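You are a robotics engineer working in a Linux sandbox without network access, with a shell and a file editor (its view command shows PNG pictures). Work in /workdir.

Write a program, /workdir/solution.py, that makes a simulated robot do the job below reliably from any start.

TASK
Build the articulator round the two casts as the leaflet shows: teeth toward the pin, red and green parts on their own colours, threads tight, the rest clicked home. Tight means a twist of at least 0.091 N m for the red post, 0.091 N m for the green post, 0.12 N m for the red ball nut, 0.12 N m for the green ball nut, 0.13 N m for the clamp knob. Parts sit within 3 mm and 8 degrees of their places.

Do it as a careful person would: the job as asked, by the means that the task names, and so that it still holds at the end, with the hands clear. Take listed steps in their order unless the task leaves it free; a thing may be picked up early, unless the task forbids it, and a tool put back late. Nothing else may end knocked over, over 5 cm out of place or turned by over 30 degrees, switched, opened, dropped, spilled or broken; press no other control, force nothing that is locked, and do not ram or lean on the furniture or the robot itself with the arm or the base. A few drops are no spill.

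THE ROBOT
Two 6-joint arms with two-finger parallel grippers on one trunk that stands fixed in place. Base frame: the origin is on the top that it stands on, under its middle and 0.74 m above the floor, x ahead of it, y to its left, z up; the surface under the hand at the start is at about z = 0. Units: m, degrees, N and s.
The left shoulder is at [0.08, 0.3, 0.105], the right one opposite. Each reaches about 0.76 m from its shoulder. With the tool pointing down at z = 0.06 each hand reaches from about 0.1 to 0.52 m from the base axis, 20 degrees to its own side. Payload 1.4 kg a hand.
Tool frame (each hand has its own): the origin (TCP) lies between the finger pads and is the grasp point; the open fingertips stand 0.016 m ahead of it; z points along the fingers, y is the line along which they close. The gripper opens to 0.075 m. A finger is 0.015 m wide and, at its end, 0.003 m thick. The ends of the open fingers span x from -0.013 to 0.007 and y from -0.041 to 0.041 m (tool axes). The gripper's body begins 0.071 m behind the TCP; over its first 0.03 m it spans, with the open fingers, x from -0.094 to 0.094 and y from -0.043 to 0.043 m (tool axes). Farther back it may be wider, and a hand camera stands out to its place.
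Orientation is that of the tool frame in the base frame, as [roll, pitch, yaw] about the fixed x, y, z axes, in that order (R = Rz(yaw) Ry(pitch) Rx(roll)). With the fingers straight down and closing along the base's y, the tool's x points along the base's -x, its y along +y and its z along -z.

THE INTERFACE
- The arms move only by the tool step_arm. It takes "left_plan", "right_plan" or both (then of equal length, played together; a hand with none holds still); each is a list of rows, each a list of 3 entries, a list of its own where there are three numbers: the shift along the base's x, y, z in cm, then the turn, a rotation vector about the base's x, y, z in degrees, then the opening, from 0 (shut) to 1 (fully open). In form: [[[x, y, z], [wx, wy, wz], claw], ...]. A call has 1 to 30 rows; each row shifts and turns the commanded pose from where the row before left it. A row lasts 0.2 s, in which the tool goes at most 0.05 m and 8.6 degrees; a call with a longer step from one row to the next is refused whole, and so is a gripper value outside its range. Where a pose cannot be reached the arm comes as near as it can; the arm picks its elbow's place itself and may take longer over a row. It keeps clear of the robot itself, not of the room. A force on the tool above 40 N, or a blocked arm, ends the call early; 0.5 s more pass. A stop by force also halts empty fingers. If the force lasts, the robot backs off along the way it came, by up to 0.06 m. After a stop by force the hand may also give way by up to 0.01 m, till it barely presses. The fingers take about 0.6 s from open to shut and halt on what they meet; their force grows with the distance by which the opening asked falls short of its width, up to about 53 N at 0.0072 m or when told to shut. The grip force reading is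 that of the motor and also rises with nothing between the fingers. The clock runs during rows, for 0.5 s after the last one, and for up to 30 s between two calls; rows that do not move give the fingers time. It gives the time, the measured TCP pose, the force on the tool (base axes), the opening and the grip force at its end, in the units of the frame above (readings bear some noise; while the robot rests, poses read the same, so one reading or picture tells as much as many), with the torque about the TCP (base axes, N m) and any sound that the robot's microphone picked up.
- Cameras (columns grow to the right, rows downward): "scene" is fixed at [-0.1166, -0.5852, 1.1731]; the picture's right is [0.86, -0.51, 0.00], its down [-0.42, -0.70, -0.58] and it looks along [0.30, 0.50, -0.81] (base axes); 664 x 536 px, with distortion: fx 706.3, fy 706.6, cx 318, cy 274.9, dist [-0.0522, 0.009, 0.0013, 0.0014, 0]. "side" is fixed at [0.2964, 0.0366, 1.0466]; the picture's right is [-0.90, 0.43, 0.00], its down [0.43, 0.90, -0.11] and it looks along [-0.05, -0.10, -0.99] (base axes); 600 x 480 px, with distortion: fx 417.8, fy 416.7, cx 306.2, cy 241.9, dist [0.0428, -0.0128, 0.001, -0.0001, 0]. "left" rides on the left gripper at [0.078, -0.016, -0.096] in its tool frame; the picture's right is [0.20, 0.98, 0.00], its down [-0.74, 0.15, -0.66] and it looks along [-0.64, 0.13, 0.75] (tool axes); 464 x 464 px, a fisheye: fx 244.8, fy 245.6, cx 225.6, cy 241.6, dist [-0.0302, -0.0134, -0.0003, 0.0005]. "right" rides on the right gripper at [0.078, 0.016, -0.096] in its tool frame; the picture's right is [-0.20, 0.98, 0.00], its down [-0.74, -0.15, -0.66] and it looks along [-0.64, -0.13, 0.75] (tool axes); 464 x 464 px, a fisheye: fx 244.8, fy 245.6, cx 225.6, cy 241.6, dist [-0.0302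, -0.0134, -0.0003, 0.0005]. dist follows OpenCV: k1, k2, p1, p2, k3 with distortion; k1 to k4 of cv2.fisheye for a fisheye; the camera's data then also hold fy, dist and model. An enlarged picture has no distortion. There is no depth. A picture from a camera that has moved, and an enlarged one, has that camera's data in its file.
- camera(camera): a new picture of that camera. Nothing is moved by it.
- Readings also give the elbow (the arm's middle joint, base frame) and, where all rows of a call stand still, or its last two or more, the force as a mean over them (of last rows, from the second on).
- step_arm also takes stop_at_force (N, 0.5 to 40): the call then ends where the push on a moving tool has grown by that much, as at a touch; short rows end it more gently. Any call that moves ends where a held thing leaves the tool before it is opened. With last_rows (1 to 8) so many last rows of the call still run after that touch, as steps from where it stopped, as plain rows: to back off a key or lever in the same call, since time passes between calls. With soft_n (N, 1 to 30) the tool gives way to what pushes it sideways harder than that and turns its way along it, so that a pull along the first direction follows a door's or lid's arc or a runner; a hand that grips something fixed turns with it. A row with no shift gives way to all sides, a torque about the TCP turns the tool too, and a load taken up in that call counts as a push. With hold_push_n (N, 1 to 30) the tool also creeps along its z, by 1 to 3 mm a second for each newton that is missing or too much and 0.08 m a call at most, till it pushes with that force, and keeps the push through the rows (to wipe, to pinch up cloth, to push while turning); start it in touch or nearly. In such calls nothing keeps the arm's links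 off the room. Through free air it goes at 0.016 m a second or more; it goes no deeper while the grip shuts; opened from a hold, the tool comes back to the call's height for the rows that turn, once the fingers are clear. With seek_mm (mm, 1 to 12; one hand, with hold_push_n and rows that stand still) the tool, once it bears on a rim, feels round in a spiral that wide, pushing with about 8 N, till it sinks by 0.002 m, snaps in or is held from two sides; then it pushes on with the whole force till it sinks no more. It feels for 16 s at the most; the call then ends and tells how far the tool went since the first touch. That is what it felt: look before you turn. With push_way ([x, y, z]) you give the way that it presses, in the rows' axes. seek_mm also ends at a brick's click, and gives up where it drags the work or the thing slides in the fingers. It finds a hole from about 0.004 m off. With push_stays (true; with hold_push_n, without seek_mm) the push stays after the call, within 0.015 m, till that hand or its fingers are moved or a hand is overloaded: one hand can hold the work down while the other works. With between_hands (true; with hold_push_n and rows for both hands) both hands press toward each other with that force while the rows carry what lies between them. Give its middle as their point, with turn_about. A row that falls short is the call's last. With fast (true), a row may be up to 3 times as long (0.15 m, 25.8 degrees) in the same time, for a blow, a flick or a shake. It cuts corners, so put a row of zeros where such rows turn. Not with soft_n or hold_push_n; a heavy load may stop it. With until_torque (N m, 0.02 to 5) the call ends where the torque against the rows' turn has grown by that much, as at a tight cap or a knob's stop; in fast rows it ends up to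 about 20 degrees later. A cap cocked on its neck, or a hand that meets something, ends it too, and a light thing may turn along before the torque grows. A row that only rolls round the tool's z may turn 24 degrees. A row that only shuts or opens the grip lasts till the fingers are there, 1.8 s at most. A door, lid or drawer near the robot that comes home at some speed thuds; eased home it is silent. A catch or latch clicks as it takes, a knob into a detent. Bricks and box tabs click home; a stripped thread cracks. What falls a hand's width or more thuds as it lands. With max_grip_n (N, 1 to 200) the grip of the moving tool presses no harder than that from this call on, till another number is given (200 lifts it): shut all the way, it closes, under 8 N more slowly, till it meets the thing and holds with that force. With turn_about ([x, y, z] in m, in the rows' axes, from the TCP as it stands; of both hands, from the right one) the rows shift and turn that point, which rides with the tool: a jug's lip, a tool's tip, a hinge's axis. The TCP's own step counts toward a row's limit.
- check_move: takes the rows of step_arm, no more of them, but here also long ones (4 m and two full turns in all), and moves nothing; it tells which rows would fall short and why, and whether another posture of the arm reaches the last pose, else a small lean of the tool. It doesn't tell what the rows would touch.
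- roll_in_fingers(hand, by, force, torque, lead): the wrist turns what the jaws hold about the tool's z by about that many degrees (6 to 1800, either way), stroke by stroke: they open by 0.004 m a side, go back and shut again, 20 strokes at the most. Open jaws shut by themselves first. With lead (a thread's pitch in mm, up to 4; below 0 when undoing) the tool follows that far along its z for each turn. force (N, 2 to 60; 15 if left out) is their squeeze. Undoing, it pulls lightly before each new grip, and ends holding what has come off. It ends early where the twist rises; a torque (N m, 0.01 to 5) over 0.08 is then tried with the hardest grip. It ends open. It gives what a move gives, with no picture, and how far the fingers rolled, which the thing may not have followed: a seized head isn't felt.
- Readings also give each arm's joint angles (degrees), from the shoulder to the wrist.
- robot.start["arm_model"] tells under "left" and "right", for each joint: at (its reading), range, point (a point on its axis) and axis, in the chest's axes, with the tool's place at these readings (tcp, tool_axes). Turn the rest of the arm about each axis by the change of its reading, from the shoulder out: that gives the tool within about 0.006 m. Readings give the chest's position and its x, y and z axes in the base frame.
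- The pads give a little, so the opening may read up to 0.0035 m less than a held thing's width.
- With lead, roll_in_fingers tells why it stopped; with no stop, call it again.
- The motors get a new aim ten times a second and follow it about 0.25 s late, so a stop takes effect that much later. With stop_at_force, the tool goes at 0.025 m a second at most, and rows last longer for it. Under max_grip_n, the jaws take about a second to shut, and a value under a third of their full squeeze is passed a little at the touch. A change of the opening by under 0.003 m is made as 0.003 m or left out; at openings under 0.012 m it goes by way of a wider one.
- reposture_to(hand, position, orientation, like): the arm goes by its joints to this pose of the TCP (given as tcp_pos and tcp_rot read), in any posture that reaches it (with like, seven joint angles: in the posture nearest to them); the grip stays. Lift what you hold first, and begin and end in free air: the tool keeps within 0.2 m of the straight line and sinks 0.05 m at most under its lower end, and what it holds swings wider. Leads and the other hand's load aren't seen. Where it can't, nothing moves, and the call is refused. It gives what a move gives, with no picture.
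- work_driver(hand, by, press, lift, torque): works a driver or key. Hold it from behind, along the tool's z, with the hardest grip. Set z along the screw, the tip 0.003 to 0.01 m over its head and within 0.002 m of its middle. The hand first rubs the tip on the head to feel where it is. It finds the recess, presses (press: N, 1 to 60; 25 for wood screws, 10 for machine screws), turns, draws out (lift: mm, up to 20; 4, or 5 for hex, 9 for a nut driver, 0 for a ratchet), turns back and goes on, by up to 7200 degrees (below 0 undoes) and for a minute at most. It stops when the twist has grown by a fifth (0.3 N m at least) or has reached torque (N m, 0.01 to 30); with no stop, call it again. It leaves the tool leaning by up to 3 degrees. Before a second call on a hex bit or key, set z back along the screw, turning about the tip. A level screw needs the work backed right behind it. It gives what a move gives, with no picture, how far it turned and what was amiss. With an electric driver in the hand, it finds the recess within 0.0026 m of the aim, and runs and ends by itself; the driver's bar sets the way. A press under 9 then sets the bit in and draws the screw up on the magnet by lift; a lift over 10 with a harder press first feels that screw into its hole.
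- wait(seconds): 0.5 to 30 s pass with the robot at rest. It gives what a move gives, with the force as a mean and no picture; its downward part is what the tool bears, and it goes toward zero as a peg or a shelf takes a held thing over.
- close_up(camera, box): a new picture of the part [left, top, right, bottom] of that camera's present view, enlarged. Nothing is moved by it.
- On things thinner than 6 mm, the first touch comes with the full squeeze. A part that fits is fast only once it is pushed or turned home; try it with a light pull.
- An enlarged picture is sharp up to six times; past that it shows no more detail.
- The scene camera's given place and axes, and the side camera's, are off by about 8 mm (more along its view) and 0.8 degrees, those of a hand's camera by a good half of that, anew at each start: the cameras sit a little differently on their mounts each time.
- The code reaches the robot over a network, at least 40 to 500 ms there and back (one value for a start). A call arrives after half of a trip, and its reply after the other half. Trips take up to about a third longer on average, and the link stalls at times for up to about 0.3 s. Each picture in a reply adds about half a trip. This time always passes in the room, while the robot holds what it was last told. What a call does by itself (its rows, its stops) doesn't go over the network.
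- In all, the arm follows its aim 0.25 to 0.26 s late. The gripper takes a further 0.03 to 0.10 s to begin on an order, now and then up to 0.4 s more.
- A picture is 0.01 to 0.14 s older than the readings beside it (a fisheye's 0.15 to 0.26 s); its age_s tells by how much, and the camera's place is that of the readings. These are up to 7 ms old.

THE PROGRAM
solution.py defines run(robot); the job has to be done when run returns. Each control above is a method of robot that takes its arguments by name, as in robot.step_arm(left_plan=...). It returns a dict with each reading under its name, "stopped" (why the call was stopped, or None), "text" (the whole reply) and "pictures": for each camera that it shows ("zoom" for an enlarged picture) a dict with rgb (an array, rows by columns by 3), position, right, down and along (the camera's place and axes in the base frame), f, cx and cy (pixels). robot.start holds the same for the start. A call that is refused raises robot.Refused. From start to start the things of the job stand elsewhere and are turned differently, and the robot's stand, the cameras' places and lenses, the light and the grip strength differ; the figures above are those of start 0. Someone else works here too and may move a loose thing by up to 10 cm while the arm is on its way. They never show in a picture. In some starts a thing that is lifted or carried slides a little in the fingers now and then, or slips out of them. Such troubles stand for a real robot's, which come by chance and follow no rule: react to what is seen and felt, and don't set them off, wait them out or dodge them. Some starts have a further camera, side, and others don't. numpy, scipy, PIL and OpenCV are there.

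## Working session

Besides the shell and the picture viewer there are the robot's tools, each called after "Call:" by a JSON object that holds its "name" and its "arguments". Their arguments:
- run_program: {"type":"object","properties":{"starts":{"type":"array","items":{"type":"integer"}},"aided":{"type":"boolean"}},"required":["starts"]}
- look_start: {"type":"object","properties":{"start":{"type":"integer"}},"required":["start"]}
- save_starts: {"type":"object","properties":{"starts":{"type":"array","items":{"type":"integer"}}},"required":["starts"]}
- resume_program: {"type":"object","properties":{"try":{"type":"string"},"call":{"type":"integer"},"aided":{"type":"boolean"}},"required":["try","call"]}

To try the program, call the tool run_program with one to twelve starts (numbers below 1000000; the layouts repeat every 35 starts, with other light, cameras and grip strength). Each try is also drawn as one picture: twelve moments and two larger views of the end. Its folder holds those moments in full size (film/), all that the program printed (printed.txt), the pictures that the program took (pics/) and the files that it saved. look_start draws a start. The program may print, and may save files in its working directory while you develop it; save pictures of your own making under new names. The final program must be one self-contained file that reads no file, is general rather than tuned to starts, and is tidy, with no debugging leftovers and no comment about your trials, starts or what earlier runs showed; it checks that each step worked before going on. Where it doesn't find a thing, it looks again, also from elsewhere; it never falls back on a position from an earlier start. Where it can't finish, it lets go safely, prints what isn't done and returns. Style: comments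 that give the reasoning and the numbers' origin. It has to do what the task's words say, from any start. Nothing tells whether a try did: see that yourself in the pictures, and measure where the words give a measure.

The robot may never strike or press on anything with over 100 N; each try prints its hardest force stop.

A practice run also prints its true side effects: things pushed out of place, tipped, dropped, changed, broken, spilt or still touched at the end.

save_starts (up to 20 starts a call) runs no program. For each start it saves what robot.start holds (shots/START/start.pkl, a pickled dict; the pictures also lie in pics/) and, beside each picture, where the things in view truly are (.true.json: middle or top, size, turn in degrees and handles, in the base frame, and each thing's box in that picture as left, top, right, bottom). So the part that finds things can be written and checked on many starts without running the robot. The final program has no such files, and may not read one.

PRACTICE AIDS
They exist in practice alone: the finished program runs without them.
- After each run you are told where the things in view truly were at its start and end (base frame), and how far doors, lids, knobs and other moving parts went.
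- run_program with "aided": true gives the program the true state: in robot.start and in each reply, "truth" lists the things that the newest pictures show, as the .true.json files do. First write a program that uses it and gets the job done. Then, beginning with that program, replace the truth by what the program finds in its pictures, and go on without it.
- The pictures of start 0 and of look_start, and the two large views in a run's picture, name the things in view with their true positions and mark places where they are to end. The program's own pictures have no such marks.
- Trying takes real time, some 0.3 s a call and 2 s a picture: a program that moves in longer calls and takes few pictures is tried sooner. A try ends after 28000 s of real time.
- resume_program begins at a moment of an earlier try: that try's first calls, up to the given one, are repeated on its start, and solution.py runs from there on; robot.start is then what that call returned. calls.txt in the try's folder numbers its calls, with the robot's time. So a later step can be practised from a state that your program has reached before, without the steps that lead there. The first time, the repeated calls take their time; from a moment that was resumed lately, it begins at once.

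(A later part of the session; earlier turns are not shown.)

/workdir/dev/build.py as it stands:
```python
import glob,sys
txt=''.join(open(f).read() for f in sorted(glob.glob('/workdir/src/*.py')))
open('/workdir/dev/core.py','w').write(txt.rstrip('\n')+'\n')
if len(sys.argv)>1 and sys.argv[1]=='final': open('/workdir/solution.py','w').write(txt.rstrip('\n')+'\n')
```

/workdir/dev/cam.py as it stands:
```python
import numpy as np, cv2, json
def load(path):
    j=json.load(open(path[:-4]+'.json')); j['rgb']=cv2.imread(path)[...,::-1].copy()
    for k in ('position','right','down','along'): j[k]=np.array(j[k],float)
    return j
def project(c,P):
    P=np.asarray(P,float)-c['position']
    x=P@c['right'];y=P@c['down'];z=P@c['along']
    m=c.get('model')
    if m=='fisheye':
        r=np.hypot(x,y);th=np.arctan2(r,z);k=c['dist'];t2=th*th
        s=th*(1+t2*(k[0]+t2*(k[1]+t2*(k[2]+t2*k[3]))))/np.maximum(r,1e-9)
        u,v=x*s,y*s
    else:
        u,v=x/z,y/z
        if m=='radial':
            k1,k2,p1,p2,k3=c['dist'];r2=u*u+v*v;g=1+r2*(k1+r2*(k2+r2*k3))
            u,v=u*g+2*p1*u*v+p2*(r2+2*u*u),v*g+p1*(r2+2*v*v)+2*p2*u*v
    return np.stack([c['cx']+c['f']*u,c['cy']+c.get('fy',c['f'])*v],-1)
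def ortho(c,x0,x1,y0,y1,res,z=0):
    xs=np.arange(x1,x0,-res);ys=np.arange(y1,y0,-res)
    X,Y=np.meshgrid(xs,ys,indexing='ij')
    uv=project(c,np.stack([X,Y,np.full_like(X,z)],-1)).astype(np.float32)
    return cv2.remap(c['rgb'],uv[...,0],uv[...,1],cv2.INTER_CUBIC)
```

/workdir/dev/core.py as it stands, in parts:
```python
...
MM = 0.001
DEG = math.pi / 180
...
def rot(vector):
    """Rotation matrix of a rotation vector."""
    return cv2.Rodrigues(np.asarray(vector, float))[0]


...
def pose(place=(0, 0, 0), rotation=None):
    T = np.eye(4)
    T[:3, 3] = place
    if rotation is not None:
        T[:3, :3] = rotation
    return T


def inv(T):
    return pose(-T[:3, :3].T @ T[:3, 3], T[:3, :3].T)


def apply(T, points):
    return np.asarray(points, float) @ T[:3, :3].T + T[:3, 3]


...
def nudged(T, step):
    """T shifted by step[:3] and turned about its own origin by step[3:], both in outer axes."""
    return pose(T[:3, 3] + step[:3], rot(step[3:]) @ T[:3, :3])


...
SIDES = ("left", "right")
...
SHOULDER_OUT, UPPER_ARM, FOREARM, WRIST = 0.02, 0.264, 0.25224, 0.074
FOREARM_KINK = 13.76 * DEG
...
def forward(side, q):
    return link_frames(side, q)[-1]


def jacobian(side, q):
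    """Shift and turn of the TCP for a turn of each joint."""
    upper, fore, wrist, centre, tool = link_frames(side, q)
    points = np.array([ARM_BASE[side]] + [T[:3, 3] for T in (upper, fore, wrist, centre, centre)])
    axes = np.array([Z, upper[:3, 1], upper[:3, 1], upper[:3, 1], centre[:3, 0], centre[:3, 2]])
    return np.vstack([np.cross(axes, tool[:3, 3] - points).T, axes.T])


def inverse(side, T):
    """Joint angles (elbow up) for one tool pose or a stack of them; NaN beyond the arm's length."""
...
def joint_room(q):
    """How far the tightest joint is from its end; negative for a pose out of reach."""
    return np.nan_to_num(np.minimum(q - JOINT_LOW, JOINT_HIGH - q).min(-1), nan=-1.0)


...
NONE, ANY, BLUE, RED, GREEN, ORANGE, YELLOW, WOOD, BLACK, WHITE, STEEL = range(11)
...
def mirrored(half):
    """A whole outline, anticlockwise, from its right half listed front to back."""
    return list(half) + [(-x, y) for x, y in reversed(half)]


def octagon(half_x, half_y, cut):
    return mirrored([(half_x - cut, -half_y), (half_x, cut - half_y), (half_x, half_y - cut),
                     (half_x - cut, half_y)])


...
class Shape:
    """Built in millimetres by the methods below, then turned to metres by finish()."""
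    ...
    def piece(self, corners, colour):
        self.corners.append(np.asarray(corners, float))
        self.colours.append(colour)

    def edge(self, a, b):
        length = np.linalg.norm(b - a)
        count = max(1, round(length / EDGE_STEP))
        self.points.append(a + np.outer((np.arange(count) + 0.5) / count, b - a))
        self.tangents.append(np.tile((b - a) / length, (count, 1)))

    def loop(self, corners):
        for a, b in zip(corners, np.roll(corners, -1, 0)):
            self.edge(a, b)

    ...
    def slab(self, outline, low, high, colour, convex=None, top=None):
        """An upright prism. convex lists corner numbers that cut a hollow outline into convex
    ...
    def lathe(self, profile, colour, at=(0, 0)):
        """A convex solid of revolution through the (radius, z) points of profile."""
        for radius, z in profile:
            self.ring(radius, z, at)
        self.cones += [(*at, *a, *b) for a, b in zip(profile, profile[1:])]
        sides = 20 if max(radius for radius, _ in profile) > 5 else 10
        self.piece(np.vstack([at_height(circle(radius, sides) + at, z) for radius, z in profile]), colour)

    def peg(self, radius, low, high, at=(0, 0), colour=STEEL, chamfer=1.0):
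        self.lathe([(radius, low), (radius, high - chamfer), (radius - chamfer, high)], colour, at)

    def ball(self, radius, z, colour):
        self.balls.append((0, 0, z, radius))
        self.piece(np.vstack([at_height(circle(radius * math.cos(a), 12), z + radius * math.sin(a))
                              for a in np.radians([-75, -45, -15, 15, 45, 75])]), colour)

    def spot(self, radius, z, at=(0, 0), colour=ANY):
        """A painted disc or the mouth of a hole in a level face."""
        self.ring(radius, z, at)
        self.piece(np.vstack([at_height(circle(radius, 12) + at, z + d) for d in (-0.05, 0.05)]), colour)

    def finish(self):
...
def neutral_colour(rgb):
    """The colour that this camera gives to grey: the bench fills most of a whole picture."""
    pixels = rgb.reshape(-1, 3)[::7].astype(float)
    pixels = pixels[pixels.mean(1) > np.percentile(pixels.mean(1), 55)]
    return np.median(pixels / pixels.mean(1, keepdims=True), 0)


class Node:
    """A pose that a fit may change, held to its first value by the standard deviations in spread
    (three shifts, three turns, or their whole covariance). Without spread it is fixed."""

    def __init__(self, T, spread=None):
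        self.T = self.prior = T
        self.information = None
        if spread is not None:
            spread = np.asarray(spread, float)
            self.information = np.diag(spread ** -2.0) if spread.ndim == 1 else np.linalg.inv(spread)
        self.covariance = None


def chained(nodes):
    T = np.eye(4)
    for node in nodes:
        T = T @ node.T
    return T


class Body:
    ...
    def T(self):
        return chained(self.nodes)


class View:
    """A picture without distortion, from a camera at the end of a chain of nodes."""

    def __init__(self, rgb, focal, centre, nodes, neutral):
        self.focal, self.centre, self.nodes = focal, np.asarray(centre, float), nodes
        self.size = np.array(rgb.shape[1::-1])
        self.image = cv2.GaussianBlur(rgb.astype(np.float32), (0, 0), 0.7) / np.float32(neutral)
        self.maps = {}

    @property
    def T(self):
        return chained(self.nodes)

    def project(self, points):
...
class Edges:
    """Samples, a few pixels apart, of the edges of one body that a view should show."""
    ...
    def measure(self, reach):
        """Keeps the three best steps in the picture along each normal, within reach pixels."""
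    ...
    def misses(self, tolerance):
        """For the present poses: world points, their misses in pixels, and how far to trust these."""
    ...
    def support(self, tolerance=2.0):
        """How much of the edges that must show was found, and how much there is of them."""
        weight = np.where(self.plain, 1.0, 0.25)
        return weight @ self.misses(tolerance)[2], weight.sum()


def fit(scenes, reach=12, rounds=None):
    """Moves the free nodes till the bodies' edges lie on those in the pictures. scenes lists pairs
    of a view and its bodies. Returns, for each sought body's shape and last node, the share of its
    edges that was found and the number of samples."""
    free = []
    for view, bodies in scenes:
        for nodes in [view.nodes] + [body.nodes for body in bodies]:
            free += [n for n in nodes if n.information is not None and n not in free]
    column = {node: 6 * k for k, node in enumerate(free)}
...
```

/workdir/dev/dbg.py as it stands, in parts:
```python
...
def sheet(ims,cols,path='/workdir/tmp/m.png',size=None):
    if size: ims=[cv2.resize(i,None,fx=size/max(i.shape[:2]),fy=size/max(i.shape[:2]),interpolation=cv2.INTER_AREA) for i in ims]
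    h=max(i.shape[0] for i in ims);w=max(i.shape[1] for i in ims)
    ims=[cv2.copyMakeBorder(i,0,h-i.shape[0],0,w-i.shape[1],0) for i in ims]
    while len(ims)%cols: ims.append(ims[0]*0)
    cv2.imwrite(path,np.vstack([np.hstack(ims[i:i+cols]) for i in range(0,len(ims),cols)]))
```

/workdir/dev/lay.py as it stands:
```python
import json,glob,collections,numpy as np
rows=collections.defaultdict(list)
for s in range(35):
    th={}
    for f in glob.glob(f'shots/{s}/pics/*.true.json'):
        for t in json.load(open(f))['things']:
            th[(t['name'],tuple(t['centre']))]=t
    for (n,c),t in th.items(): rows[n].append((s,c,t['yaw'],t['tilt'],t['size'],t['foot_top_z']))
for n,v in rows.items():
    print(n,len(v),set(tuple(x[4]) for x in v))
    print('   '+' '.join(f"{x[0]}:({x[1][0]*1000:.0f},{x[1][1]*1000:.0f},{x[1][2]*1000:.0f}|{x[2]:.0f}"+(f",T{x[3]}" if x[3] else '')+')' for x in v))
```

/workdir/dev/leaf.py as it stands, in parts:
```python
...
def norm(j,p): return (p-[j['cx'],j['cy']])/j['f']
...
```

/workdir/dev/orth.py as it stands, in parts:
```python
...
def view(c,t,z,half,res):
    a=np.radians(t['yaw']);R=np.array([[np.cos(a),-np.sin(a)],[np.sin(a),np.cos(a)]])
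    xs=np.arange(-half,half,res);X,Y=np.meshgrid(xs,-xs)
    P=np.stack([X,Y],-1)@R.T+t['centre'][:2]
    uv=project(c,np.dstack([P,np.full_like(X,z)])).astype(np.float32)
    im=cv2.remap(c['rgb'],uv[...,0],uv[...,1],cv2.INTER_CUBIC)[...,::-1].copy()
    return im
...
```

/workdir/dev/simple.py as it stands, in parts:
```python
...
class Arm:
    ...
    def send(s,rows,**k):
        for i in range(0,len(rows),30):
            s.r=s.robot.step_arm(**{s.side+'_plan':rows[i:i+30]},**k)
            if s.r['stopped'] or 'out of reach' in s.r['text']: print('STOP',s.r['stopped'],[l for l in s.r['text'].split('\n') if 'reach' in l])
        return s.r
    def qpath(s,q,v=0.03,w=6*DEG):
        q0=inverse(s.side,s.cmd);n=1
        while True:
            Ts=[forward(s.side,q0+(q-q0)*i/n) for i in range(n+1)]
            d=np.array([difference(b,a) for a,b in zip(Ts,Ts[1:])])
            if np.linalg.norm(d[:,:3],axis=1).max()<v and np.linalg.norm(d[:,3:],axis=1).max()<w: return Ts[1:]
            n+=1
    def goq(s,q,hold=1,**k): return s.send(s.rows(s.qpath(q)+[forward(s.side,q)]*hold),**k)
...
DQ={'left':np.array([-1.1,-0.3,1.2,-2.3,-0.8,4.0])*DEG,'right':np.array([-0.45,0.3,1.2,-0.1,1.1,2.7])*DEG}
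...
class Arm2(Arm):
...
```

View /workdir/tmp/m.png

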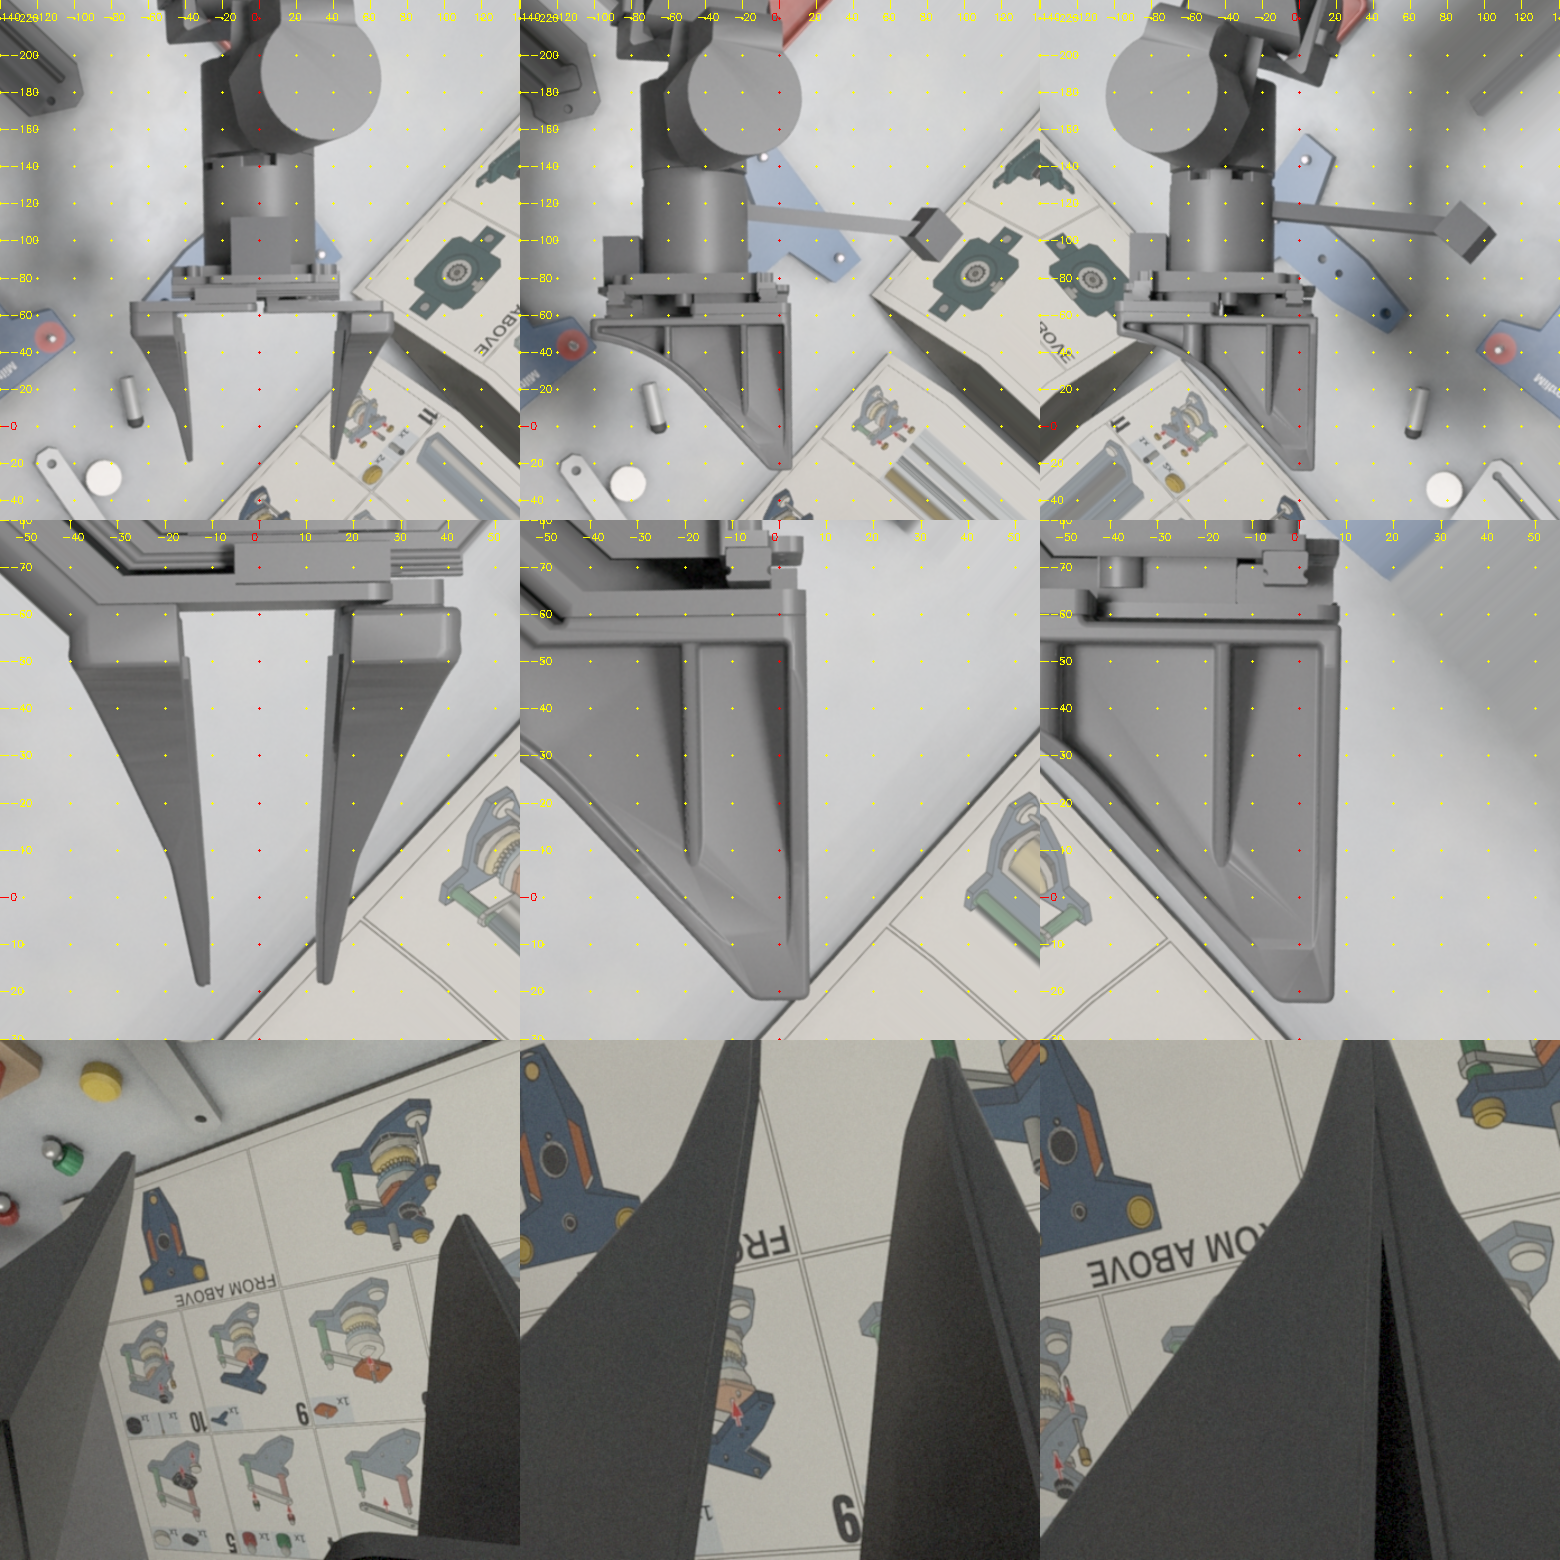

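```bash
cd /workdir && python3 - <<'E'
import re
s=open('src/40_view.py').read()
a=s.index('class Node:');b=s.index('class View:')
s=s[:a]+s[b:]
s=s.replace('''    """A picture without distortion, from a camera at the end of a chain of nodes."""

    def __init__(self, rgb, focal, centre, nodes, neutral):
        self.focal, self.centre, self.nodes = focal, np.asarray(centre, float), nodes
''','''    """A picture without distortion. It is of use till its camera is next moved."""

    def __init__(self, rgb, focal, centre, camera, neutral):
        self.focal, self.centre, self.camera = focal, np.asarray(centre, float), camera
''').replace('return chained(self.nodes)','return self.camera.T')
a=s.index('def fit(')
s=s[:a]+'''    def equations(self, tolerance):
        """Normal equations for a twist of the body against the camera."""
        world, miss, trust = self.misses(tolerance)
        camera = self.view.T
        local = apply(inv(camera), world)
        scale = self.view.focal / local[:, 2]
        across = (self.normals * local[:, :2]).sum(1) / local[:, 2]
        gradient = (np.c_[self.normals, -across] * scale[:, None]) @ camera[:3, :3].T
        rows = np.c_[gradient, np.cross(world, gradient)]
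        # Rounded corners and the shapes' own errors are alike all along an edge, so a sample counts as
        # good to a pixel or 0.25 mm at best, and no body for more than 60 samples.
        weight = trust * np.where(self.plain, 1, 0.6)
        weight /= max(1, weight.sum() / 60) * np.maximum(max(1, 0.5 * tolerance), 0.25 * MM * scale) ** 2
        return (rows.T * weight) @ rows, (rows.T * weight) @ miss


def fit(belief, views, sought, others=(), reach=10):
    """Changes the belief till the edges of the sought bodies lie on those in the views; others only
    hide them. Returns for each the share of its edges that was found, and the number of samples."""
    bodies = list(sought) + [body for body in others if body not in sought]
    reaches = [reach]
    while reaches[-1] > 4:
        reaches.append(max(4, reaches[-1] // 2))
    for reach in reaches + [3]:
        sets = [Edges(view, body, bodies, 5.0 if reach < 10 else 7.0) for view in views for body in sought]
        for edges in sets:
            edges.measure(reach)
        for tolerance in np.array([0.8, 0.55, 0.4, 0.4]) * reach:
            belief.propose([(belief.twists(edges.body) - belief.twists(edges.view.camera),
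                             *edges.equations(tolerance)) for edges in sets if len(edges.points)])
    totals = {body: sum(np.array(edges.support()) for edges in sets if edges.body is body) for body in sought}
    return {body: (found / max(count, 1), count) for body, (found, count) in totals.items()}
'''
s=s.replace("        return weight @ self.misses(tolerance)[2], weight.sum()\n\n\n    def eq","        return weight @ self.misses(tolerance)[2], weight.sum()\n\n    def eq")
open('src/40_view.py','w').write(s)
E
cat > src/36_belief.py <<'E'

# ======================================================================================
# What is believed about the arms, the cameras and the parts: one extended Kalman filter. The
# readings are off by degrees, so every picture of a part also calibrates the arm that took it.
# A twist is (speed at the base origin, turn), so that a point p moves by speed + turn x p.
# ======================================================================================

def skew(v):
    return np.array([[0, -v[2], v[1]], [v[2], 0, -v[0]], [-v[1], v[0], 0]])


def twist_from_step(T):
    """Turns a step of pose T, as nudged() takes it, into a twist."""
    matrix = np.eye(6)
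    matrix[:3, 3:] = skew(T[:3, 3])
    return matrix


class Node:
    """A pose within its parent's."""

    def __init__(self, value, parent=None):
        self.value, self.parent = value, parent

    @property
    def T(self):
        return self.value if self.parent is None else self.parent.T @ self.value

    def changed(self, value, step):
        return nudged(value, step)

    def twists(self):
        """The twist that each of its own unknowns gives it."""
        outer = np.eye(3) if self.parent is None else self.parent.T[:3, :3]
        return twist_from_step(self.T) @ np.kron(np.eye(2), outer)


class Body(Node):
    def __init__(self, shape, value, parent=None):
        super().__init__(value, parent)
        self.shape = shape


class Wrist(Node):
    """The true tool pose of an arm. Its unknowns are six joint offsets, six amounts of play, and
    how far joints 2 to 4 sag under the arm's weight (radians per N m)."""

    # The offsets are the task's "2 to 6 degrees"; play and sag were measured against a fixed part.
    PLAY = np.array([0.16, 0.1, 0.12, 0.1, 0.1, 0.16]) * DEG
    SPREAD = np.r_[np.array([1.2, 1.2, 1.5, 2.0, 1.5, 3.0]) * DEG, PLAY, np.array([0.1, 0.25, 0.4]) * DEG]

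    def __init__(self, side, reading):
        super().__init__(np.r_[np.zeros(12), np.array([0.05, 0.3, 0.3]) * DEG])
        self.side, self.reading = side, reading
        self.cache = None, None, None

    def error(self, reading):
        """True joint angles less the read ones."""
        error = self.value[:6] + self.value[6:12]
        error[1:4] += self.value[12:] * weight_torques(reading)
        return error

    @property
    def q(self):
        return self.reading + self.error(self.reading)

    @property
    def T(self):
        if self.cache[0] is not self.value or self.cache[1] is not self.reading:
            self.cache = self.value, self.reading, forward(self.side, self.q)
        return self.cache[2]

    def changed(self, value, step):
        return value + step

    def twists(self):
        joints = twist_from_step(self.T) @ jacobian(self.side, self.q)
        return np.c_[joints, joints, joints[:, 1:4] * weight_torques(self.reading)]


class Belief:
    """Evidence is first proposed, which moves the nodes, and then either accepted or rejected."""

    def __init__(self):
        self.slots, self.covariance = {}, np.zeros((0, 0))
        self.before = self.step = self.after = None

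    def add(self, node, spread):
        """Takes a node in, or forgets all that was known of it; spread are standard deviations."""
        if node not in self.slots:
            count = len(self.covariance)
            self.slots[node] = slice(count, count + len(spread))
            self.covariance = np.pad(self.covariance, (0, len(spread)))
        self.covariance[self.slots[node]] = self.covariance[:, self.slots[node]] = 0
        self.loosen(node, spread)

    def loosen(self, node, spread):
        spread = np.asarray(spread, float)
        self.covariance[self.slots[node], self.slots[node]] += np.diag(spread ** 2) if spread.ndim == 1 else spread

    def twists(self, node):
        """The twist that each unknown gives a node."""
        matrix = np.zeros((6, len(self.covariance)))
        while node is not None:
            if node in self.slots:
                matrix[:, self.slots[node]] = node.twists()
            node = node.parent
        return matrix

    def doubt(self, node, against=None, point=None):
        """Covariance of the shift (at point) and turn of a node as seen from another."""
        rows = np.linalg.inv(twist_from_step(node.T if point is None else pose(point))) @ (
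            self.twists(node) - self.twists(against))
        return rows @ self.covariance @ rows.T

    def hand_over(self, node, parent):
        """Gives a node another parent, leaving it where it is."""
        relative, T = self.twists(node) - self.twists(parent), node.T
        node.parent, node.value = parent, T if parent is None else inv(parent.T) @ T
        change = np.eye(len(self.covariance))
        change[self.slots[node]] = np.linalg.solve(node.twists(), relative)
        self.covariance = change @ self.covariance @ change.T

    def move_arm(self, wrist, reading):
        """A joint that has turned by a degree or so has taken up its play anew."""
        kept = np.exp(-np.abs(reading - wrist.reading) / (1.0 * DEG) - 0.03)
        scale = np.ones(len(self.covariance))
        scale[self.slots[wrist]][6:12] = kept
        self.covariance *= np.outer(scale, scale)
        self.loosen(wrist, np.r_[np.zeros(6), wrist.PLAY * np.sqrt(1 - kept ** 2), np.zeros(3)])
        wrist.value, wrist.reading = wrist.value * scale[self.slots[wrist]], reading

    def propose(self, evidence):
        """One Gauss-Newton step. Each item of evidence holds the rows that make a measured quantity
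        of the unknowns, its information matrix, and that matrix times what the quantity lacks."""
        count = len(self.covariance)
        if self.before is None:
            self.before, self.step = {node: node.value for node in self.slots}, np.zeros(count)
        information, pull = np.zeros((count, count)), np.zeros(count)
        for rows, weight, lack in evidence:
            information += rows.T @ weight @ rows
            pull += rows.T @ lack
        used = np.flatnonzero(information.any(0))
        information, reach = information[np.ix_(used, used)], self.covariance[:, used]
        gain = reach @ np.linalg.inv(np.eye(len(used)) + information @ reach[used])
        self.step = gain @ (pull[used] + information @ self.step[used])
        self.after = gain @ information, reach
        for node, slot in self.slots.items():
            if self.step[slot].any() or node.value is not self.before[node]:
                node.value = node.changed(self.before[node], self.step[slot])

    def surprise(self):
        """By how many standard deviations the proposal moves the unknown that it moves most."""
        return np.abs(self.step / np.sqrt(np.diag(self.covariance) + 1e-14)).max()

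    def accept(self):
        covariance = self.covariance - self.after[0] @ self.after[1].T
        self.covariance, self.before = (covariance + covariance.T) / 2, None

    def reject(self):
        for node, value in (self.before or {}).items():
            node.value = value
        self.before = None

    def state(self, node, point, direction, lack, spread, against=None):
        """Accepts as known that a point of a node lies farther along a direction by lack."""
        row = np.r_[direction, np.cross(point, direction)] @ (self.twists(node) - self.twists(against))
        self.propose([(row[None], np.array([[spread ** -2.0]]), np.array([lack * spread ** -2.0]))])
        self.accept()

E
cat >> src/20_kin.py <<'E'

def weight_torques(q):
    """What the arm's weight adds to the torques of joints 2 to 4 (N m) over that in the middle of the
    bench. The masses (1.4, 1.0 and 1.45 kg) are guesses from the links' sizes; only ratios matter."""
    upper, fore, hand = np.sin([q[1], q[1] + q[2] - FOREARM_KINK, q[1] + q[2] + q[3]])
    fourth = 1.45 * 0.09 * hand
    third = fourth + (0.13 + 1.45 * FOREARM) * fore
    return 9.81 * np.array([third + (1.4 * 0.13 + 2.45 * UPPER_ARM) * upper, third, fourth]) - (7.0, 4.7, 0.0)

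E
cat > src/32_parts.py <<'E'

# The parts, measured in enlarged pictures. Each has z up as it sits in the finished articulator,
# its origin in its lowest face, x toward the green side and y toward the hinge.

def lower_frame(foot=3.5, top=15.5, hs=27, hd=23, hp=22):
    s = Shape()
    s.slab(mirrored([(16, -80), (36, -30), (36, 28), (64, 40), (64, 70)]), foot, top, BLUE,
           convex=[[0, 1, 2, 7, 8, 9], [2, 3, 4, 5, 6, 7]])
    for x, colour in ((-50, RED), (50, GREEN)):
        s.spot(11.5, top, (x, 56), colour)
        s.peg(3, top, hs, (x, 56))
        s.peg(2.5, top, hd, (x * 0.42, 0))
    s.peg(4, top, hp, (0, -64), chamfer=1.5)
    return s.finish()


def post(colour=RED, r=8, h=62, c=0.7, rs=3):
    s = Shape()
    s.lathe([(r, 0), (r, h - c), (r - c, h)], colour)
    s.peg(rs, h, 79)
    return s.finish()


def cross_bar(w=10, cx=5, cy=5, rh=3.5, hx=50, h=8):
    s = Shape()
    s.slab(mirrored([(62 - cx, -w), (62, cy - w), (62, w - cy), (62 - cx, w)]), 0, h, STEEL)
    for x in (-hx, hx):
        s.spot(rh, h, (x, 0))
    return s.finish()


def ball_nut(colour=RED, r=8.7, h=12, rb=6, zb=18, rh=3.3):
    s = Shape()
    s.lathe([(r, 0), (r, h)], colour)
    s.ball(rb, zb, STEEL)
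    s.spot(rh, 0)
    return s.finish()


def black_plate(h=8, cut=8, bx=10, by=14, bc=3, taper=1, rh=3.1, top=13):
    s = Shape()
    s.slab(octagon(29, 25, cut), 0, h, BLACK)
    s.slab(octagon(bx, by, bc), h, top, BLACK, top=octagon(bx - taper, by - taper, bc))
    for x in (-21, 21):
        s.spot(rh, h, (x, 0))
    return s.finish()


def pin_table(r=14, c=1, h=10):
    s = Shape()
    s.lathe([(r, 0), (r, h - c), (r - c, h)], WHITE)
    return s.finish()


def orange_plate(h=8, cut=8, hd=15, yd=-17, rd=2.5, top=30):
    s = Shape()
    s.slab(octagon(29, 25, cut), 0, h, ORANGE)
    s.peg(3, h, top)
    s.peg(rd, h, hd, (0, yd))
    return s.finish()


def upper_frame(h=13, a=11, b=20, c=-25, d=27, e=42, hp=19, hm=20, rm=2.5, ym=46, r0=3.5, r1=3, r2=4.5, front=-75):
    s = Shape()
    s.slab(mirrored([(a, front), (b, c), (b, d), (64, e), (64, 70)]), 0, h, BLUE,
           convex=[[0, 1, 2, 7, 8, 9], [2, 3, 4, 5, 6, 7]])
    for x in (-50, 50):
        s.peg(4, h, hp, (x, 56), chamfer=1.5)
    s.peg(rm, h, hm, (0, ym))
    for radius, y in ((r0, 0), (r1, -17), (r2, -64)):
        s.spot(radius, h, (0, y))
    return s.finish()


def guide_pin(r=3, h=88, rh=6.8):
    s = Shape()
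    s.lathe([(1, 0), (r, 4), (r, h)], STEEL)
    s.lathe([(rh, h), (rh, 103)], YELLOW)
    return s.finish()


def clamp_knob(r=12.6, h=14):
    s = Shape()
    s.lathe([(r, 0), (r, h)], BLACK)
    return s.finish()


def support_pin(r=5.5, h=28, rt=6, h2=32, r2=4, top=35, rh=3):
    s = Shape()
    s.lathe([(r, 0), (r, h)], STEEL)
    s.lathe([(rt, h), (rt, h2), (r2, top)], BLACK)
    s.spot(rh, 0)
    return s.finish()


def joint_cap(r=11, h=8.5, r2=8.5, top=11, rh=4.5):
    s = Shape()
    s.lathe([(r, 0), (r, h), (r2, top)], YELLOW)
    s.spot(rh, 0)
    return s.finish()


def finger(g=1, x0=6.5, xt=-4.5, t0=3, zk=-13, tk=8, tb=24, zi=0, ib=4.5, xb=-57, zb=-37):
    """One finger, with its gripping face at y = 0 and its back toward g times y."""
    s = Shape()
    def section(z, inner, outer, heel):
        return np.array([[x0, g * inner, z], [x0, g * outer, z], [heel, g * outer, z], [heel, g * inner, z]], float)
    def heel(z):
        return xt + (xb - xt) * (16 - z) / (16 - zb)
    def inner(z):
        return ib * max(0, (zi - z) / (zi + 53))
    sections = [section(16, 0, t0, xt), section(zi, 0, t0 + (tk - t0) * (16 - zi) / (16 - zk), heel(zi)),
                section(zk, inner(zk), tk, heel(zk)),
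                section(zb, inner(zb), tk + (tb - tk) * (zk - zb) / (zk + 53), xb), section(-53, ib, tb, -95)]
    s.loop(sections[0])
    for a, b in zip(sections, sections[1:]):
        s.piece(np.r_[a, b], BLACK)
        for k in (0, 1, 3) if b[0, 2] > -50 else (0, 1):
            s.edge(a[k], b[k])
    return s.finish()

E
python3 dev/build.py && python3 -c "
import sys; sys.path.insert(0,'dev')
from core import *
for f in (lower_frame,post,cross_bar,ball_nut,black_plate,pin_table,orange_plate,upper_frame,guide_pin,clamp_knob,support_pin,joint_cap,finger): s=f();print(f.__name__,len(s.points),len(s.planes))
print(weight_torques(np.radians([0,20,85,75,0,0])))
"
```

```text
lower_frame 1528 154
post 197 64
cross_bar 660 38
ball_nut 131 98
black_plate 702 48
pin_table 258 42
orange_plate 551 54
upper_frame 1383 124
guide_pin 136 44
clamp_knob 158 22
support_pin 190 78
joint_cap 219 56
finger 244 24
[6.42953344e-01 1.62148992e-01 1.56779896e-16]
```

```bash
cd /workdir && cat > src/44_camera.py <<'E'


def picture_pose(picture):
    u, _, v = np.linalg.svd(np.c_[picture["right"], picture["down"], picture["along"]])
    return pose(picture["position"], u @ v)


class Camera(Node):
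    """Takes enlarged pictures, which have no distortion, of given places."""

    def __init__(self, robot, name, picture, wrist=None):
        T = picture_pose(picture)
        super().__init__(T if wrist is None else inv(forward(wrist.side, wrist.reading)) @ T, wrist)
        self.robot, self.name, self.lens = robot, name, picture
        self.size = np.array(picture["rgb"].shape[1::-1])
        self.neutral = neutral_colour(picture["rgb"])

    def pixels(self, flat):
        """Where the whole picture shows the directions (x, y, 1), to a pixel or two."""
        lens, radius = self.lens, np.maximum(np.linalg.norm(flat, axis=-1, keepdims=True), 1e-9)
        bent = np.arctan(radius) if lens.get("model") == "fisheye" else radius
        k1, k2 = lens.get("dist", (0, 0))[:2]
        return (lens["cx"], lens["cy"]) + lens["f"] * flat / radius * bent * (1 + k1 * bent ** 2 + k2 * bent ** 4)

    def sees(self, points, border=8):
        local = apply(inv(self.T), points)
        pixels = self.pixels(local[..., :2] / np.maximum(local[..., 2:], 1e-3))
        return (local[..., 2] > 0.02) & ((pixels > border) & (pixels < self.size - border)).all(-1)

    def look(self, points, margin=0.0):
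        """An enlarged picture of those of the points that are in view, or None."""
        points = np.reshape(points, (-1, 3))
        local = apply(inv(self.T), points[self.sees(points, 0)])
        if not len(local):
            return None
        flat, room = local[:, :2] / local[:, 2:], margin / local[:, 2:]
        low, high = (flat - room).min(0), (flat + room).max(0)
        half = self.size * max(((high - low) / self.size).max(), 1 / (6 * self.lens["f"])) / 2
        # The picture is the rectangle round the box's straightened corners, so the box is the one
        # that fits inside the corners of the rectangle that is wanted.
        corners = self.pixels((low + high) / 2 + half * np.array([[[-1, -1], [1, -1]], [[-1, 1], [1, 1]]]))
        box = np.r_[np.maximum([corners[:, 0, 0].max(), corners[0, :, 1].max()], 0),
                    np.minimum([corners[:, 1, 0].min(), corners[1, :, 1].min()], self.size - 1)].round()
        if (box[2:] - box[:2]).min() < 12:
            return None
        picture = self.robot.close_up(camera=self.name, box=box.astype(int).tolist())["pictures"]["zoom"]
        return View(picture["rgb"], picture["f"], (picture["cx"], picture["cy"]), self, self.neutral)
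E
python3 dev/build.py
cat > solution.py <<'E'
import sys; sys.path.insert(0,'/workdir/dev')
from simple import *
class Spy:
    def __init__(s,robot): s.robot=robot
    def close_up(s,**k): s.r=s.robot.close_up(**k);return s.r
def run(robot):
    th=list(robot.start['truth']);log=[];fl=[];kl=[];spy=Spy(robot);rng=np.random.default_rng(1)
    for side in SIDES:
        a=Arm2(robot,side);home=inverse(side,a.cmd);g=1 if side=='right' else -1
        w=Wrist(side,a.q());w.value[:6]=DQ[side];w.value[12:]=0;cam=Camera(spy,side,robot.start['pictures'][side],w);mount=cam.value.copy()
        def go(q):
            a.goq(q,hold=1);w.reading=a.q();kl.append((side,inverse(side,a.cmd),a.q(),a.r[side+'_wrist_force'],a.r[side+'_torque']))
        def shot(P,m):
            v=cam.look(P,m)
            if v is not None: return spy.r['pictures']['zoom']
        go(np.array([60,-10,100,80,0,0])*DEG*[g,1,1,1,g,g])
        for o in (1,0.6,0.25):
            a.open=o;a.send([[[0,0,0],[0,0,0],o]]*4);h=o*0.0375
            p=shot(apply(w.T,[[0.0065,k*(h+d),z] for k in(-1,1) for d,z in((0,.016),(.016,-.035))]),0.01)
            fl.append(dict(side=side,mount=mount,w=a.r[side+'_gripper_width'],pic=p,neutral=cam.neutral))
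        print(list(spy.r.keys()) if side=='left' else '')
        a.open=1
        for i,t in enumerate(th):
            if not any(k in t['name'] for k in('cast','black','upper art','lower art','guide')): continue
            c=np.array(t['centre']);done=0
            if (c[1]>0)!=(side=='left') and 'lower art' not in t['name']: continue
            for az in np.arange(0,360,60):
                best=None
                for k in range(300):
                    el=rng.uniform(25,70)*DEG;aa=(az+rng.uniform(-20,20))*DEG;d=rng.uniform(.16,.26)
                    e=c+d*np.array([np.cos(el)*np.cos(aa),np.cos(el)*np.sin(aa),np.sin(el)])
                    R=rot(Z*(aa+rng.uniform(-.6,.6)))@np.diag([1.,-1,-1])@rot(Y*rng.uniform(-.6,.6))
                    T=pose(e,R)@pose(-mount[:3,3]);q=inverse(side,T);l=apply(inv(T@mount),c)
                    if joint_room(q)<10*DEG or T[2,3]<0.11 or T[0,3]>0.44 or np.hypot(*T[:2,3])<0.17 or abs(q[0])>100*DEG or T[1,3]*g>0.12: continue
                    if l[2]<0.1 or l[1]/l[2]>-0.1 or np.hypot(*l[:2])/l[2]>0.75: continue
                    if min(x[2,3] for x in a.qpath(q))<0.1: continue
                    if best is None or d<best[0]: best=d,q
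                if best is None: continue
                go(best[1]-DQ[side]);r=max(t['size'][:2])*0.55;hz=t['size'][2]/2
                p=shot(c+np.array([[r*np.cos(u),r*np.sin(u),z] for u in np.arange(8)*np.pi/4 for z in(-hz,hz)]),0.012)
                if p is not None: log.append(dict(side=side,q=a.q(),mount=mount,neutral=cam.neutral,pics={i:p}));done+=1
            print(side,t['name'],done)
        home[2]-=5*DEG;go(np.array([0,0,90,75,0,0])*DEG)
    pickle.dump((th,log,fl,kl),open('parts.pkl','wb'))
E
python3 dev/lay.py | grep -A1 -E "^(yellow|blue)"
```

```text
yellow lower cast 35 {(0.059, 0.054, 0.033)}
   0:(260,365,17|82) 1:(341,373,17|-164) 2:(159,162,17|-87) 3:(66,-127,17|-172) 4:(108,105,17|94) 5:(176,359,17|-92) 6:(120,-160,17|-56) 7:(112,438,17|41) 8:(234,336,17|-5) 9:(175,160,17|138) 10:(182,268,17|-78) 11:(88,136,17|16) 12:(148,449,17|-50) 13:(177,389,17|60) 14:(270,329,17|-153) 15:(114,14,17|48) 16:(154,301,17|-98) 17:(351,331,17|59) 18:(258,70,17|177) 19:(94,-123,17|-52) 20:(-14,152,17|-15) 21:(90,105,17|78) 22:(159,403,17|111) 23:(295,277,17|-159) 24:(185,206,17|166) 25:(155,473,17|69) 26:(154,338,17|-96) 27:(167,70,17|-166) 28:(172,261,17|21) 29:(132,171,17|178) 30:(143,442,17|-80) 31:(192,207,17|-5) 32:(124,12,17|-109) 33:(13,121,17|-131) 34:(256,229,17|-10)
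blue upper cast 35 {(0.059, 0.054, 0.042)}
   0:(120,-125,21|-12) 1:(215,-142,21|-105) 2:(132,-39,21|34) 3:(281,-447,21|52) 4:(266,-284,21|-42) 5:(292,-99,21|-100) 6:(276,-497,21|62) 7:(142,79,21|5) 8:(135,-136,21|-22) 9:(135,58,21|-170) 10:(264,-240,21|162) 11:(285,-221,21|-173) 12:(249,28,21|-95) 13:(183,91,21|101) 14:(118,28,21|-68) 15:(293,-343,21|-102) 16:(302,-107,21|-88) 17:(221,-251,21|-118) 18:(144,-171,21|-90) 19:(284,-461,21|-140) 20:(240,-185,21|109) 21:(156,-155,21|4) 22:(82,-81,21|62) 23:(142,-51,21|2) 24:(112,-111,21|178) 25:(277,-9,21|-178) 26:(575,-190,21|155) 27:(563,-303,21|103) 28:(159,-215,21|-145) 29:(270,-311,21|-149) 30:(95,91,21|154) 31:(56,-149,21|-40) 32:(271,-514,21|91) 33:(239,-258,21|-82) 34:(74,-126,21|131)
```

Call:
{"name": "run_program", "arguments": {"starts": [34,11,24], "aided": true}}

```text
start 34: the program ran to its end; ended at 153 s after 77 calls; force stops 0; side effects: none; picture: runs/013_start34/film.png
truly, at the start (base frame, m): lower articulator frame middle [0.258, 0.022, 0.014], turned -91.0 degrees; black mounting plate middle [0.139, 0.085, 0.007], turned 96.0 degrees; yellow lower cast middle [0.256, 0.229, 0.017], turned -10.0 degrees; blue upper cast middle [0.074, -0.126, 0.021], turned 131.0 degrees; orange mounting plate middle [0.27, -0.105, 0.015], turned 40.0 degrees; cross bar middle [0.419, 0.034, 0.004], turned 35.0 degrees; upper articulator frame middle [0.403, 0.2, 0.01], turned -90.0 degrees; guide pin middle [0.418, -0.262, 0.061], turned -87.0 degrees; pin table middle [0.583, -0.227, 0.005], turned -80.0 degrees; red post middle [0.417, -0.092, 0.05], turned -90.0 degrees; green post middle [0.417, -0.134, 0.05], turned -90.0 degrees; red ball nut middle [0.293, -0.281, 0.009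], turned -95.0 degrees; green ball nut middle [0.469, -0.215, 0.009], turned 23.0 degrees; clamp knob middle [0.47, -0.067, 0.007], turned -12.0 degrees; joint cap middle [0.412, -0.231, 0.016], turned -94.0 degrees; joint cap middle [0.352, -0.087, 0.016], turned -151.0 degrees
truly, at the end (base frame, m): lower articulator frame middle [0.258, 0.022, 0.014], turned -91.0 degrees; black mounting plate middle [0.139, 0.085, 0.007], turned 96.0 degrees; yellow lower cast middle [0.256, 0.229, 0.017], turned -10.0 degrees; blue upper cast middle [0.074, -0.126, 0.021], turned 131.0 degrees; orange mounting plate middle [0.27, -0.105, 0.015], turned 40.0 degrees; cross bar middle [0.419, 0.034, 0.004], turned 35.0 degrees; upper articulator frame middle [0.403, 0.2, 0.01], turned -90.0 degrees; guide pin middle [0.434, -0.255, 0.061], turned -87.0 degrees; pin table middle [0.583, -0.227, 0.005], turned -80.0 degrees; red post middle [0.418, -0.089, 0.05], turned -85.0 degrees; green post middle [0.422, -0.131, 0.05], turned -85.0 degrees; red ball nut middle [0.293, -0.281, 0.009], turned -95.0 degrees; green ball nut middle [0.469, -0.215, 0.009], turned 23.0 degrees; clamp knob middle [0.47, -0.067, 0.007], turned -12.0 degrees; joint cap middle [0.424, -0.228, 0.016], turned -90.0 degrees; joint cap middle [0.353, -0.089, 0.016], turned -146.0 degrees
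['stopped', 'text', '2.59 times; it has an f, cx and cy of its own', 'truth', 'pictures']
left lower articulator frame 4
left black mounting plate 5
left yellow lower cast 5
left upper articulator frame 4

right lower articulator frame 4
right blue upper cast 3
right guide pin 4

start 11: the program ran to its end; ended at 137 s after 73 calls; force stops 0; side effects: none; picture: runs/013_start11/film.png
truly, at the start (base frame, m): lower articulator frame middle [0.31, -0.08, 0.014], turned -84.0 degrees; black mounting plate middle [0.212, 0.137, 0.007], turned 6.0 degrees; yellow lower cast middle [0.088, 0.136, 0.017], turned 16.0 degrees; blue upper cast middle [0.285, -0.221, 0.021], turned -173.0 degrees; orange mounting plate middle [0.207, -0.242, 0.015], turned -82.0 degrees; cross bar middle [0.459, -0.012, 0.004], turned -46.0 degrees; upper articulator frame middle [0.402, 0.2, 0.01], turned -1.0 degrees; guide pin middle [0.414, -0.354, 0.061], turned -90.0 degrees; pin table middle [0.456, 0.013, 0.01], turned 14.0 degrees; red post middle [0.414, -0.186, 0.05], turned -90.0 degrees; green post middle [0.414, -0.228, 0.05], turned -90.0 degrees; red ball nut middle [0.466, -0.251, 0.009], turned 94.0 degrees; green ball nut middle [0.322, -0.327, 0.009], turned -40.0 degrees; clamp knob middle [0.313, 0.076, 0.007], turned -84.0 degrees; joint cap middle [0.569, -0.361, 0.006], turned -178.0 degrees; joint cap middle [0.488, -0.158, 0.006], turned 12.0 degrees
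truly, at the end (base frame, m): lower articulator frame middle [0.31, -0.08, 0.014], turned -84.0 degrees; black mounting plate middle [0.212, 0.137, 0.007], turned 6.0 degrees; yellow lower cast middle [0.088, 0.136, 0.017], turned 16.0 degrees; blue upper cast middle [0.285, -0.221, 0.021], turned -173.0 degrees; orange mounting plate middle [0.207, -0.242, 0.015], turned -82.0 degrees; cross bar middle [0.459, -0.012, 0.004], turned -46.0 degrees; upper articulator frame middle [0.402, 0.2, 0.01], turned -1.0 degrees; guide pin middle [0.447, -0.363, 0.061], turned -75.0 degrees; pin table middle [0.456, 0.013, 0.01], turned 14.0 degrees; red post middle [0.418, -0.197, 0.05], turned -81.0 degrees; green post middle [0.425, -0.238, 0.05], turned -81.0 degrees; red ball nut middle [0.466, -0.251, 0.009], turned 94.0 degrees; green ball nut middle [0.322, -0.327, 0.009], turned -40.0 degrees; clamp knob middle [0.313, 0.076, 0.007], turned -84.0 degrees; joint cap middle [0.569, -0.361, 0.006], turned -178.0 degrees; joint cap middle [0.488, -0.158, 0.006], turned 12.0 degrees
['stopped', 'text', '2.54 times; it has an f, cx and cy of its own', 'truth', 'pictures']
left lower articulator frame 3
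left black mounting plate 4
STOP None ["left hand out of reach, approached as far as the arm can: row 2 (row 2: the arm would meet the robot's body; short by 0.004 m and 6.0 degrees)"]
STOP None ["left hand out of reach, approached as far as the arm can: row 1 (row 1: the arm would meet the robot's body; short by 0.005 m and 5.0 degrees)"]
left yellow lower cast 4
STOP None ['left hand out of reach, approached as far as the arm can: row 6 (row 6: joint 4 at its end (1 is at the shoulder); short by 0.011 m and 5.0 degrees)']
STOP None ["left hand out of reach, approached as far as the arm can: row 7 (row 7: the arm would meet the robot's body; short by 0.007 m and 5.0 degrees)"]
STOP None ["left hand out of reach, approached as far as the arm can: row 1 (row 1: the arm would meet the robot's body; short by 0.005 m and 5.0 degrees)"]
STOP None ["left hand out of reach, approached as far as the arm can: row 1 (row 1: the arm would meet the robot's body; short by 0.005 m and 6.0 degrees)"]
left upper articulator frame 0
STOP None ['left hand out of reach, approached as far as the arm can: row 3 (row 3: joint 4 at its end (1 is at the shoulder); short by 0.006 m and 2.0 degrees)']

right lower articulator frame 4
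right blue upper cast 6
right guide pin 4

start 24: the program ran to its end; ended at 156 s after 75 calls; force stops 0; side effects: none; picture: runs/013_start24/film.png
truly, at the start (base frame, m): lower articulator frame middle [0.21, 0.077, 0.014], turned -102.0 degrees; black mounting plate middle [0.054, 0.137, 0.007], turned 94.0 degrees; yellow lower cast middle [0.185, 0.206, 0.017], turned 166.0 degrees; blue upper cast middle [0.112, -0.111, 0.021], turned 178.0 degrees; orange mounting plate middle [0.234, -0.071, 0.015], turned 69.0 degrees; cross bar middle [0.444, -0.13, 0.004], turned 88.0 degrees; upper articulator frame middle [0.328, 0.239, 0.01], turned -87.0 degrees; guide pin middle [0.364, -0.204, 0.061], turned -90.0 degrees; pin table middle [0.361, 0.12, 0.005], turned 156.0 degrees; red post middle [0.364, -0.036, 0.05], turned -90.0 degrees; green post middle [0.364, -0.078, 0.05], turned -90.0 degrees; red ball nut middle [0.435, -0.18, 0.017], turned 34.0 degrees; green ball nut middle [0.401, -0.129, 0.009], turned 164.0 degrees; clamp knob middle [0.164, -0.214, 0.007], turned -1.0 degrees; joint cap middle [0.444, 0.016, 0.006], turned 173.0 degrees; joint cap middle [0.217, -0.221, 0.006], turned -85.0 degrees
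truly, at the end (base frame, m): lower articulator frame middle [0.21, 0.077, 0.014], turned -102.0 degrees; black mounting plate middle [0.054, 0.137, 0.007], turned 94.0 degrees; yellow lower cast middle [0.185, 0.206, 0.017], turned 166.0 degrees; blue upper cast middle [0.112, -0.111, 0.021], turned 178.0 degrees; orange mounting plate middle [0.234, -0.071, 0.015], turned 69.0 degrees; cross bar middle [0.444, -0.13, 0.004], turned 88.0 degrees; upper articulator frame middle [0.328, 0.239, 0.01], turned -87.0 degrees; guide pin middle [0.378, -0.202, 0.061], turned -81.0 degrees; pin table middle [0.361, 0.12, 0.005], turned 156.0 degrees; red post middle [0.365, -0.033, 0.05], turned -86.0 degrees; green post middle [0.369, -0.075, 0.05], turned -86.0 degrees; red ball nut middle [0.435, -0.18, 0.017], turned 34.0 degrees; green ball nut middle [0.404, -0.127, 0.009], turned 68.0 degrees; clamp knob middle [0.164, -0.214, 0.007], turned -1.0 degrees; joint cap middle [0.444, 0.016, 0.006], turned 173.0 degrees; joint cap middle [0.217, -0.221, 0.006], turned -85.0 degrees
['stopped', 'text', '2.60 times; it has an f, cx and cy of its own', 'truth', 'pictures']
left lower articulator frame 5
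left black mounting plate 2
left yellow lower cast 5
left upper articulator frame 5

right lower articulator frame 4
right blue upper cast 3
right guide pin 5
```

```bash
cd /workdir && python3 - <<'E'
import sys; sys.path.insert(0,'dev')
from dbg import *
ims=[]
for key in('yellow','blue'):
  n=0
  for s in (34,24,11):
    th,log,fl,kl=pickle.load(open(f'runs/013_start{s}/parts.pkl','rb'))
    for l in log:
        for i,p in l['pics'].items():
            if key in th[i]['name'] and n<8: ims.append(p['rgb'][...,::-1]);n+=1
sheet(ims,4,size=420)
E
```

```text
(no output)
```

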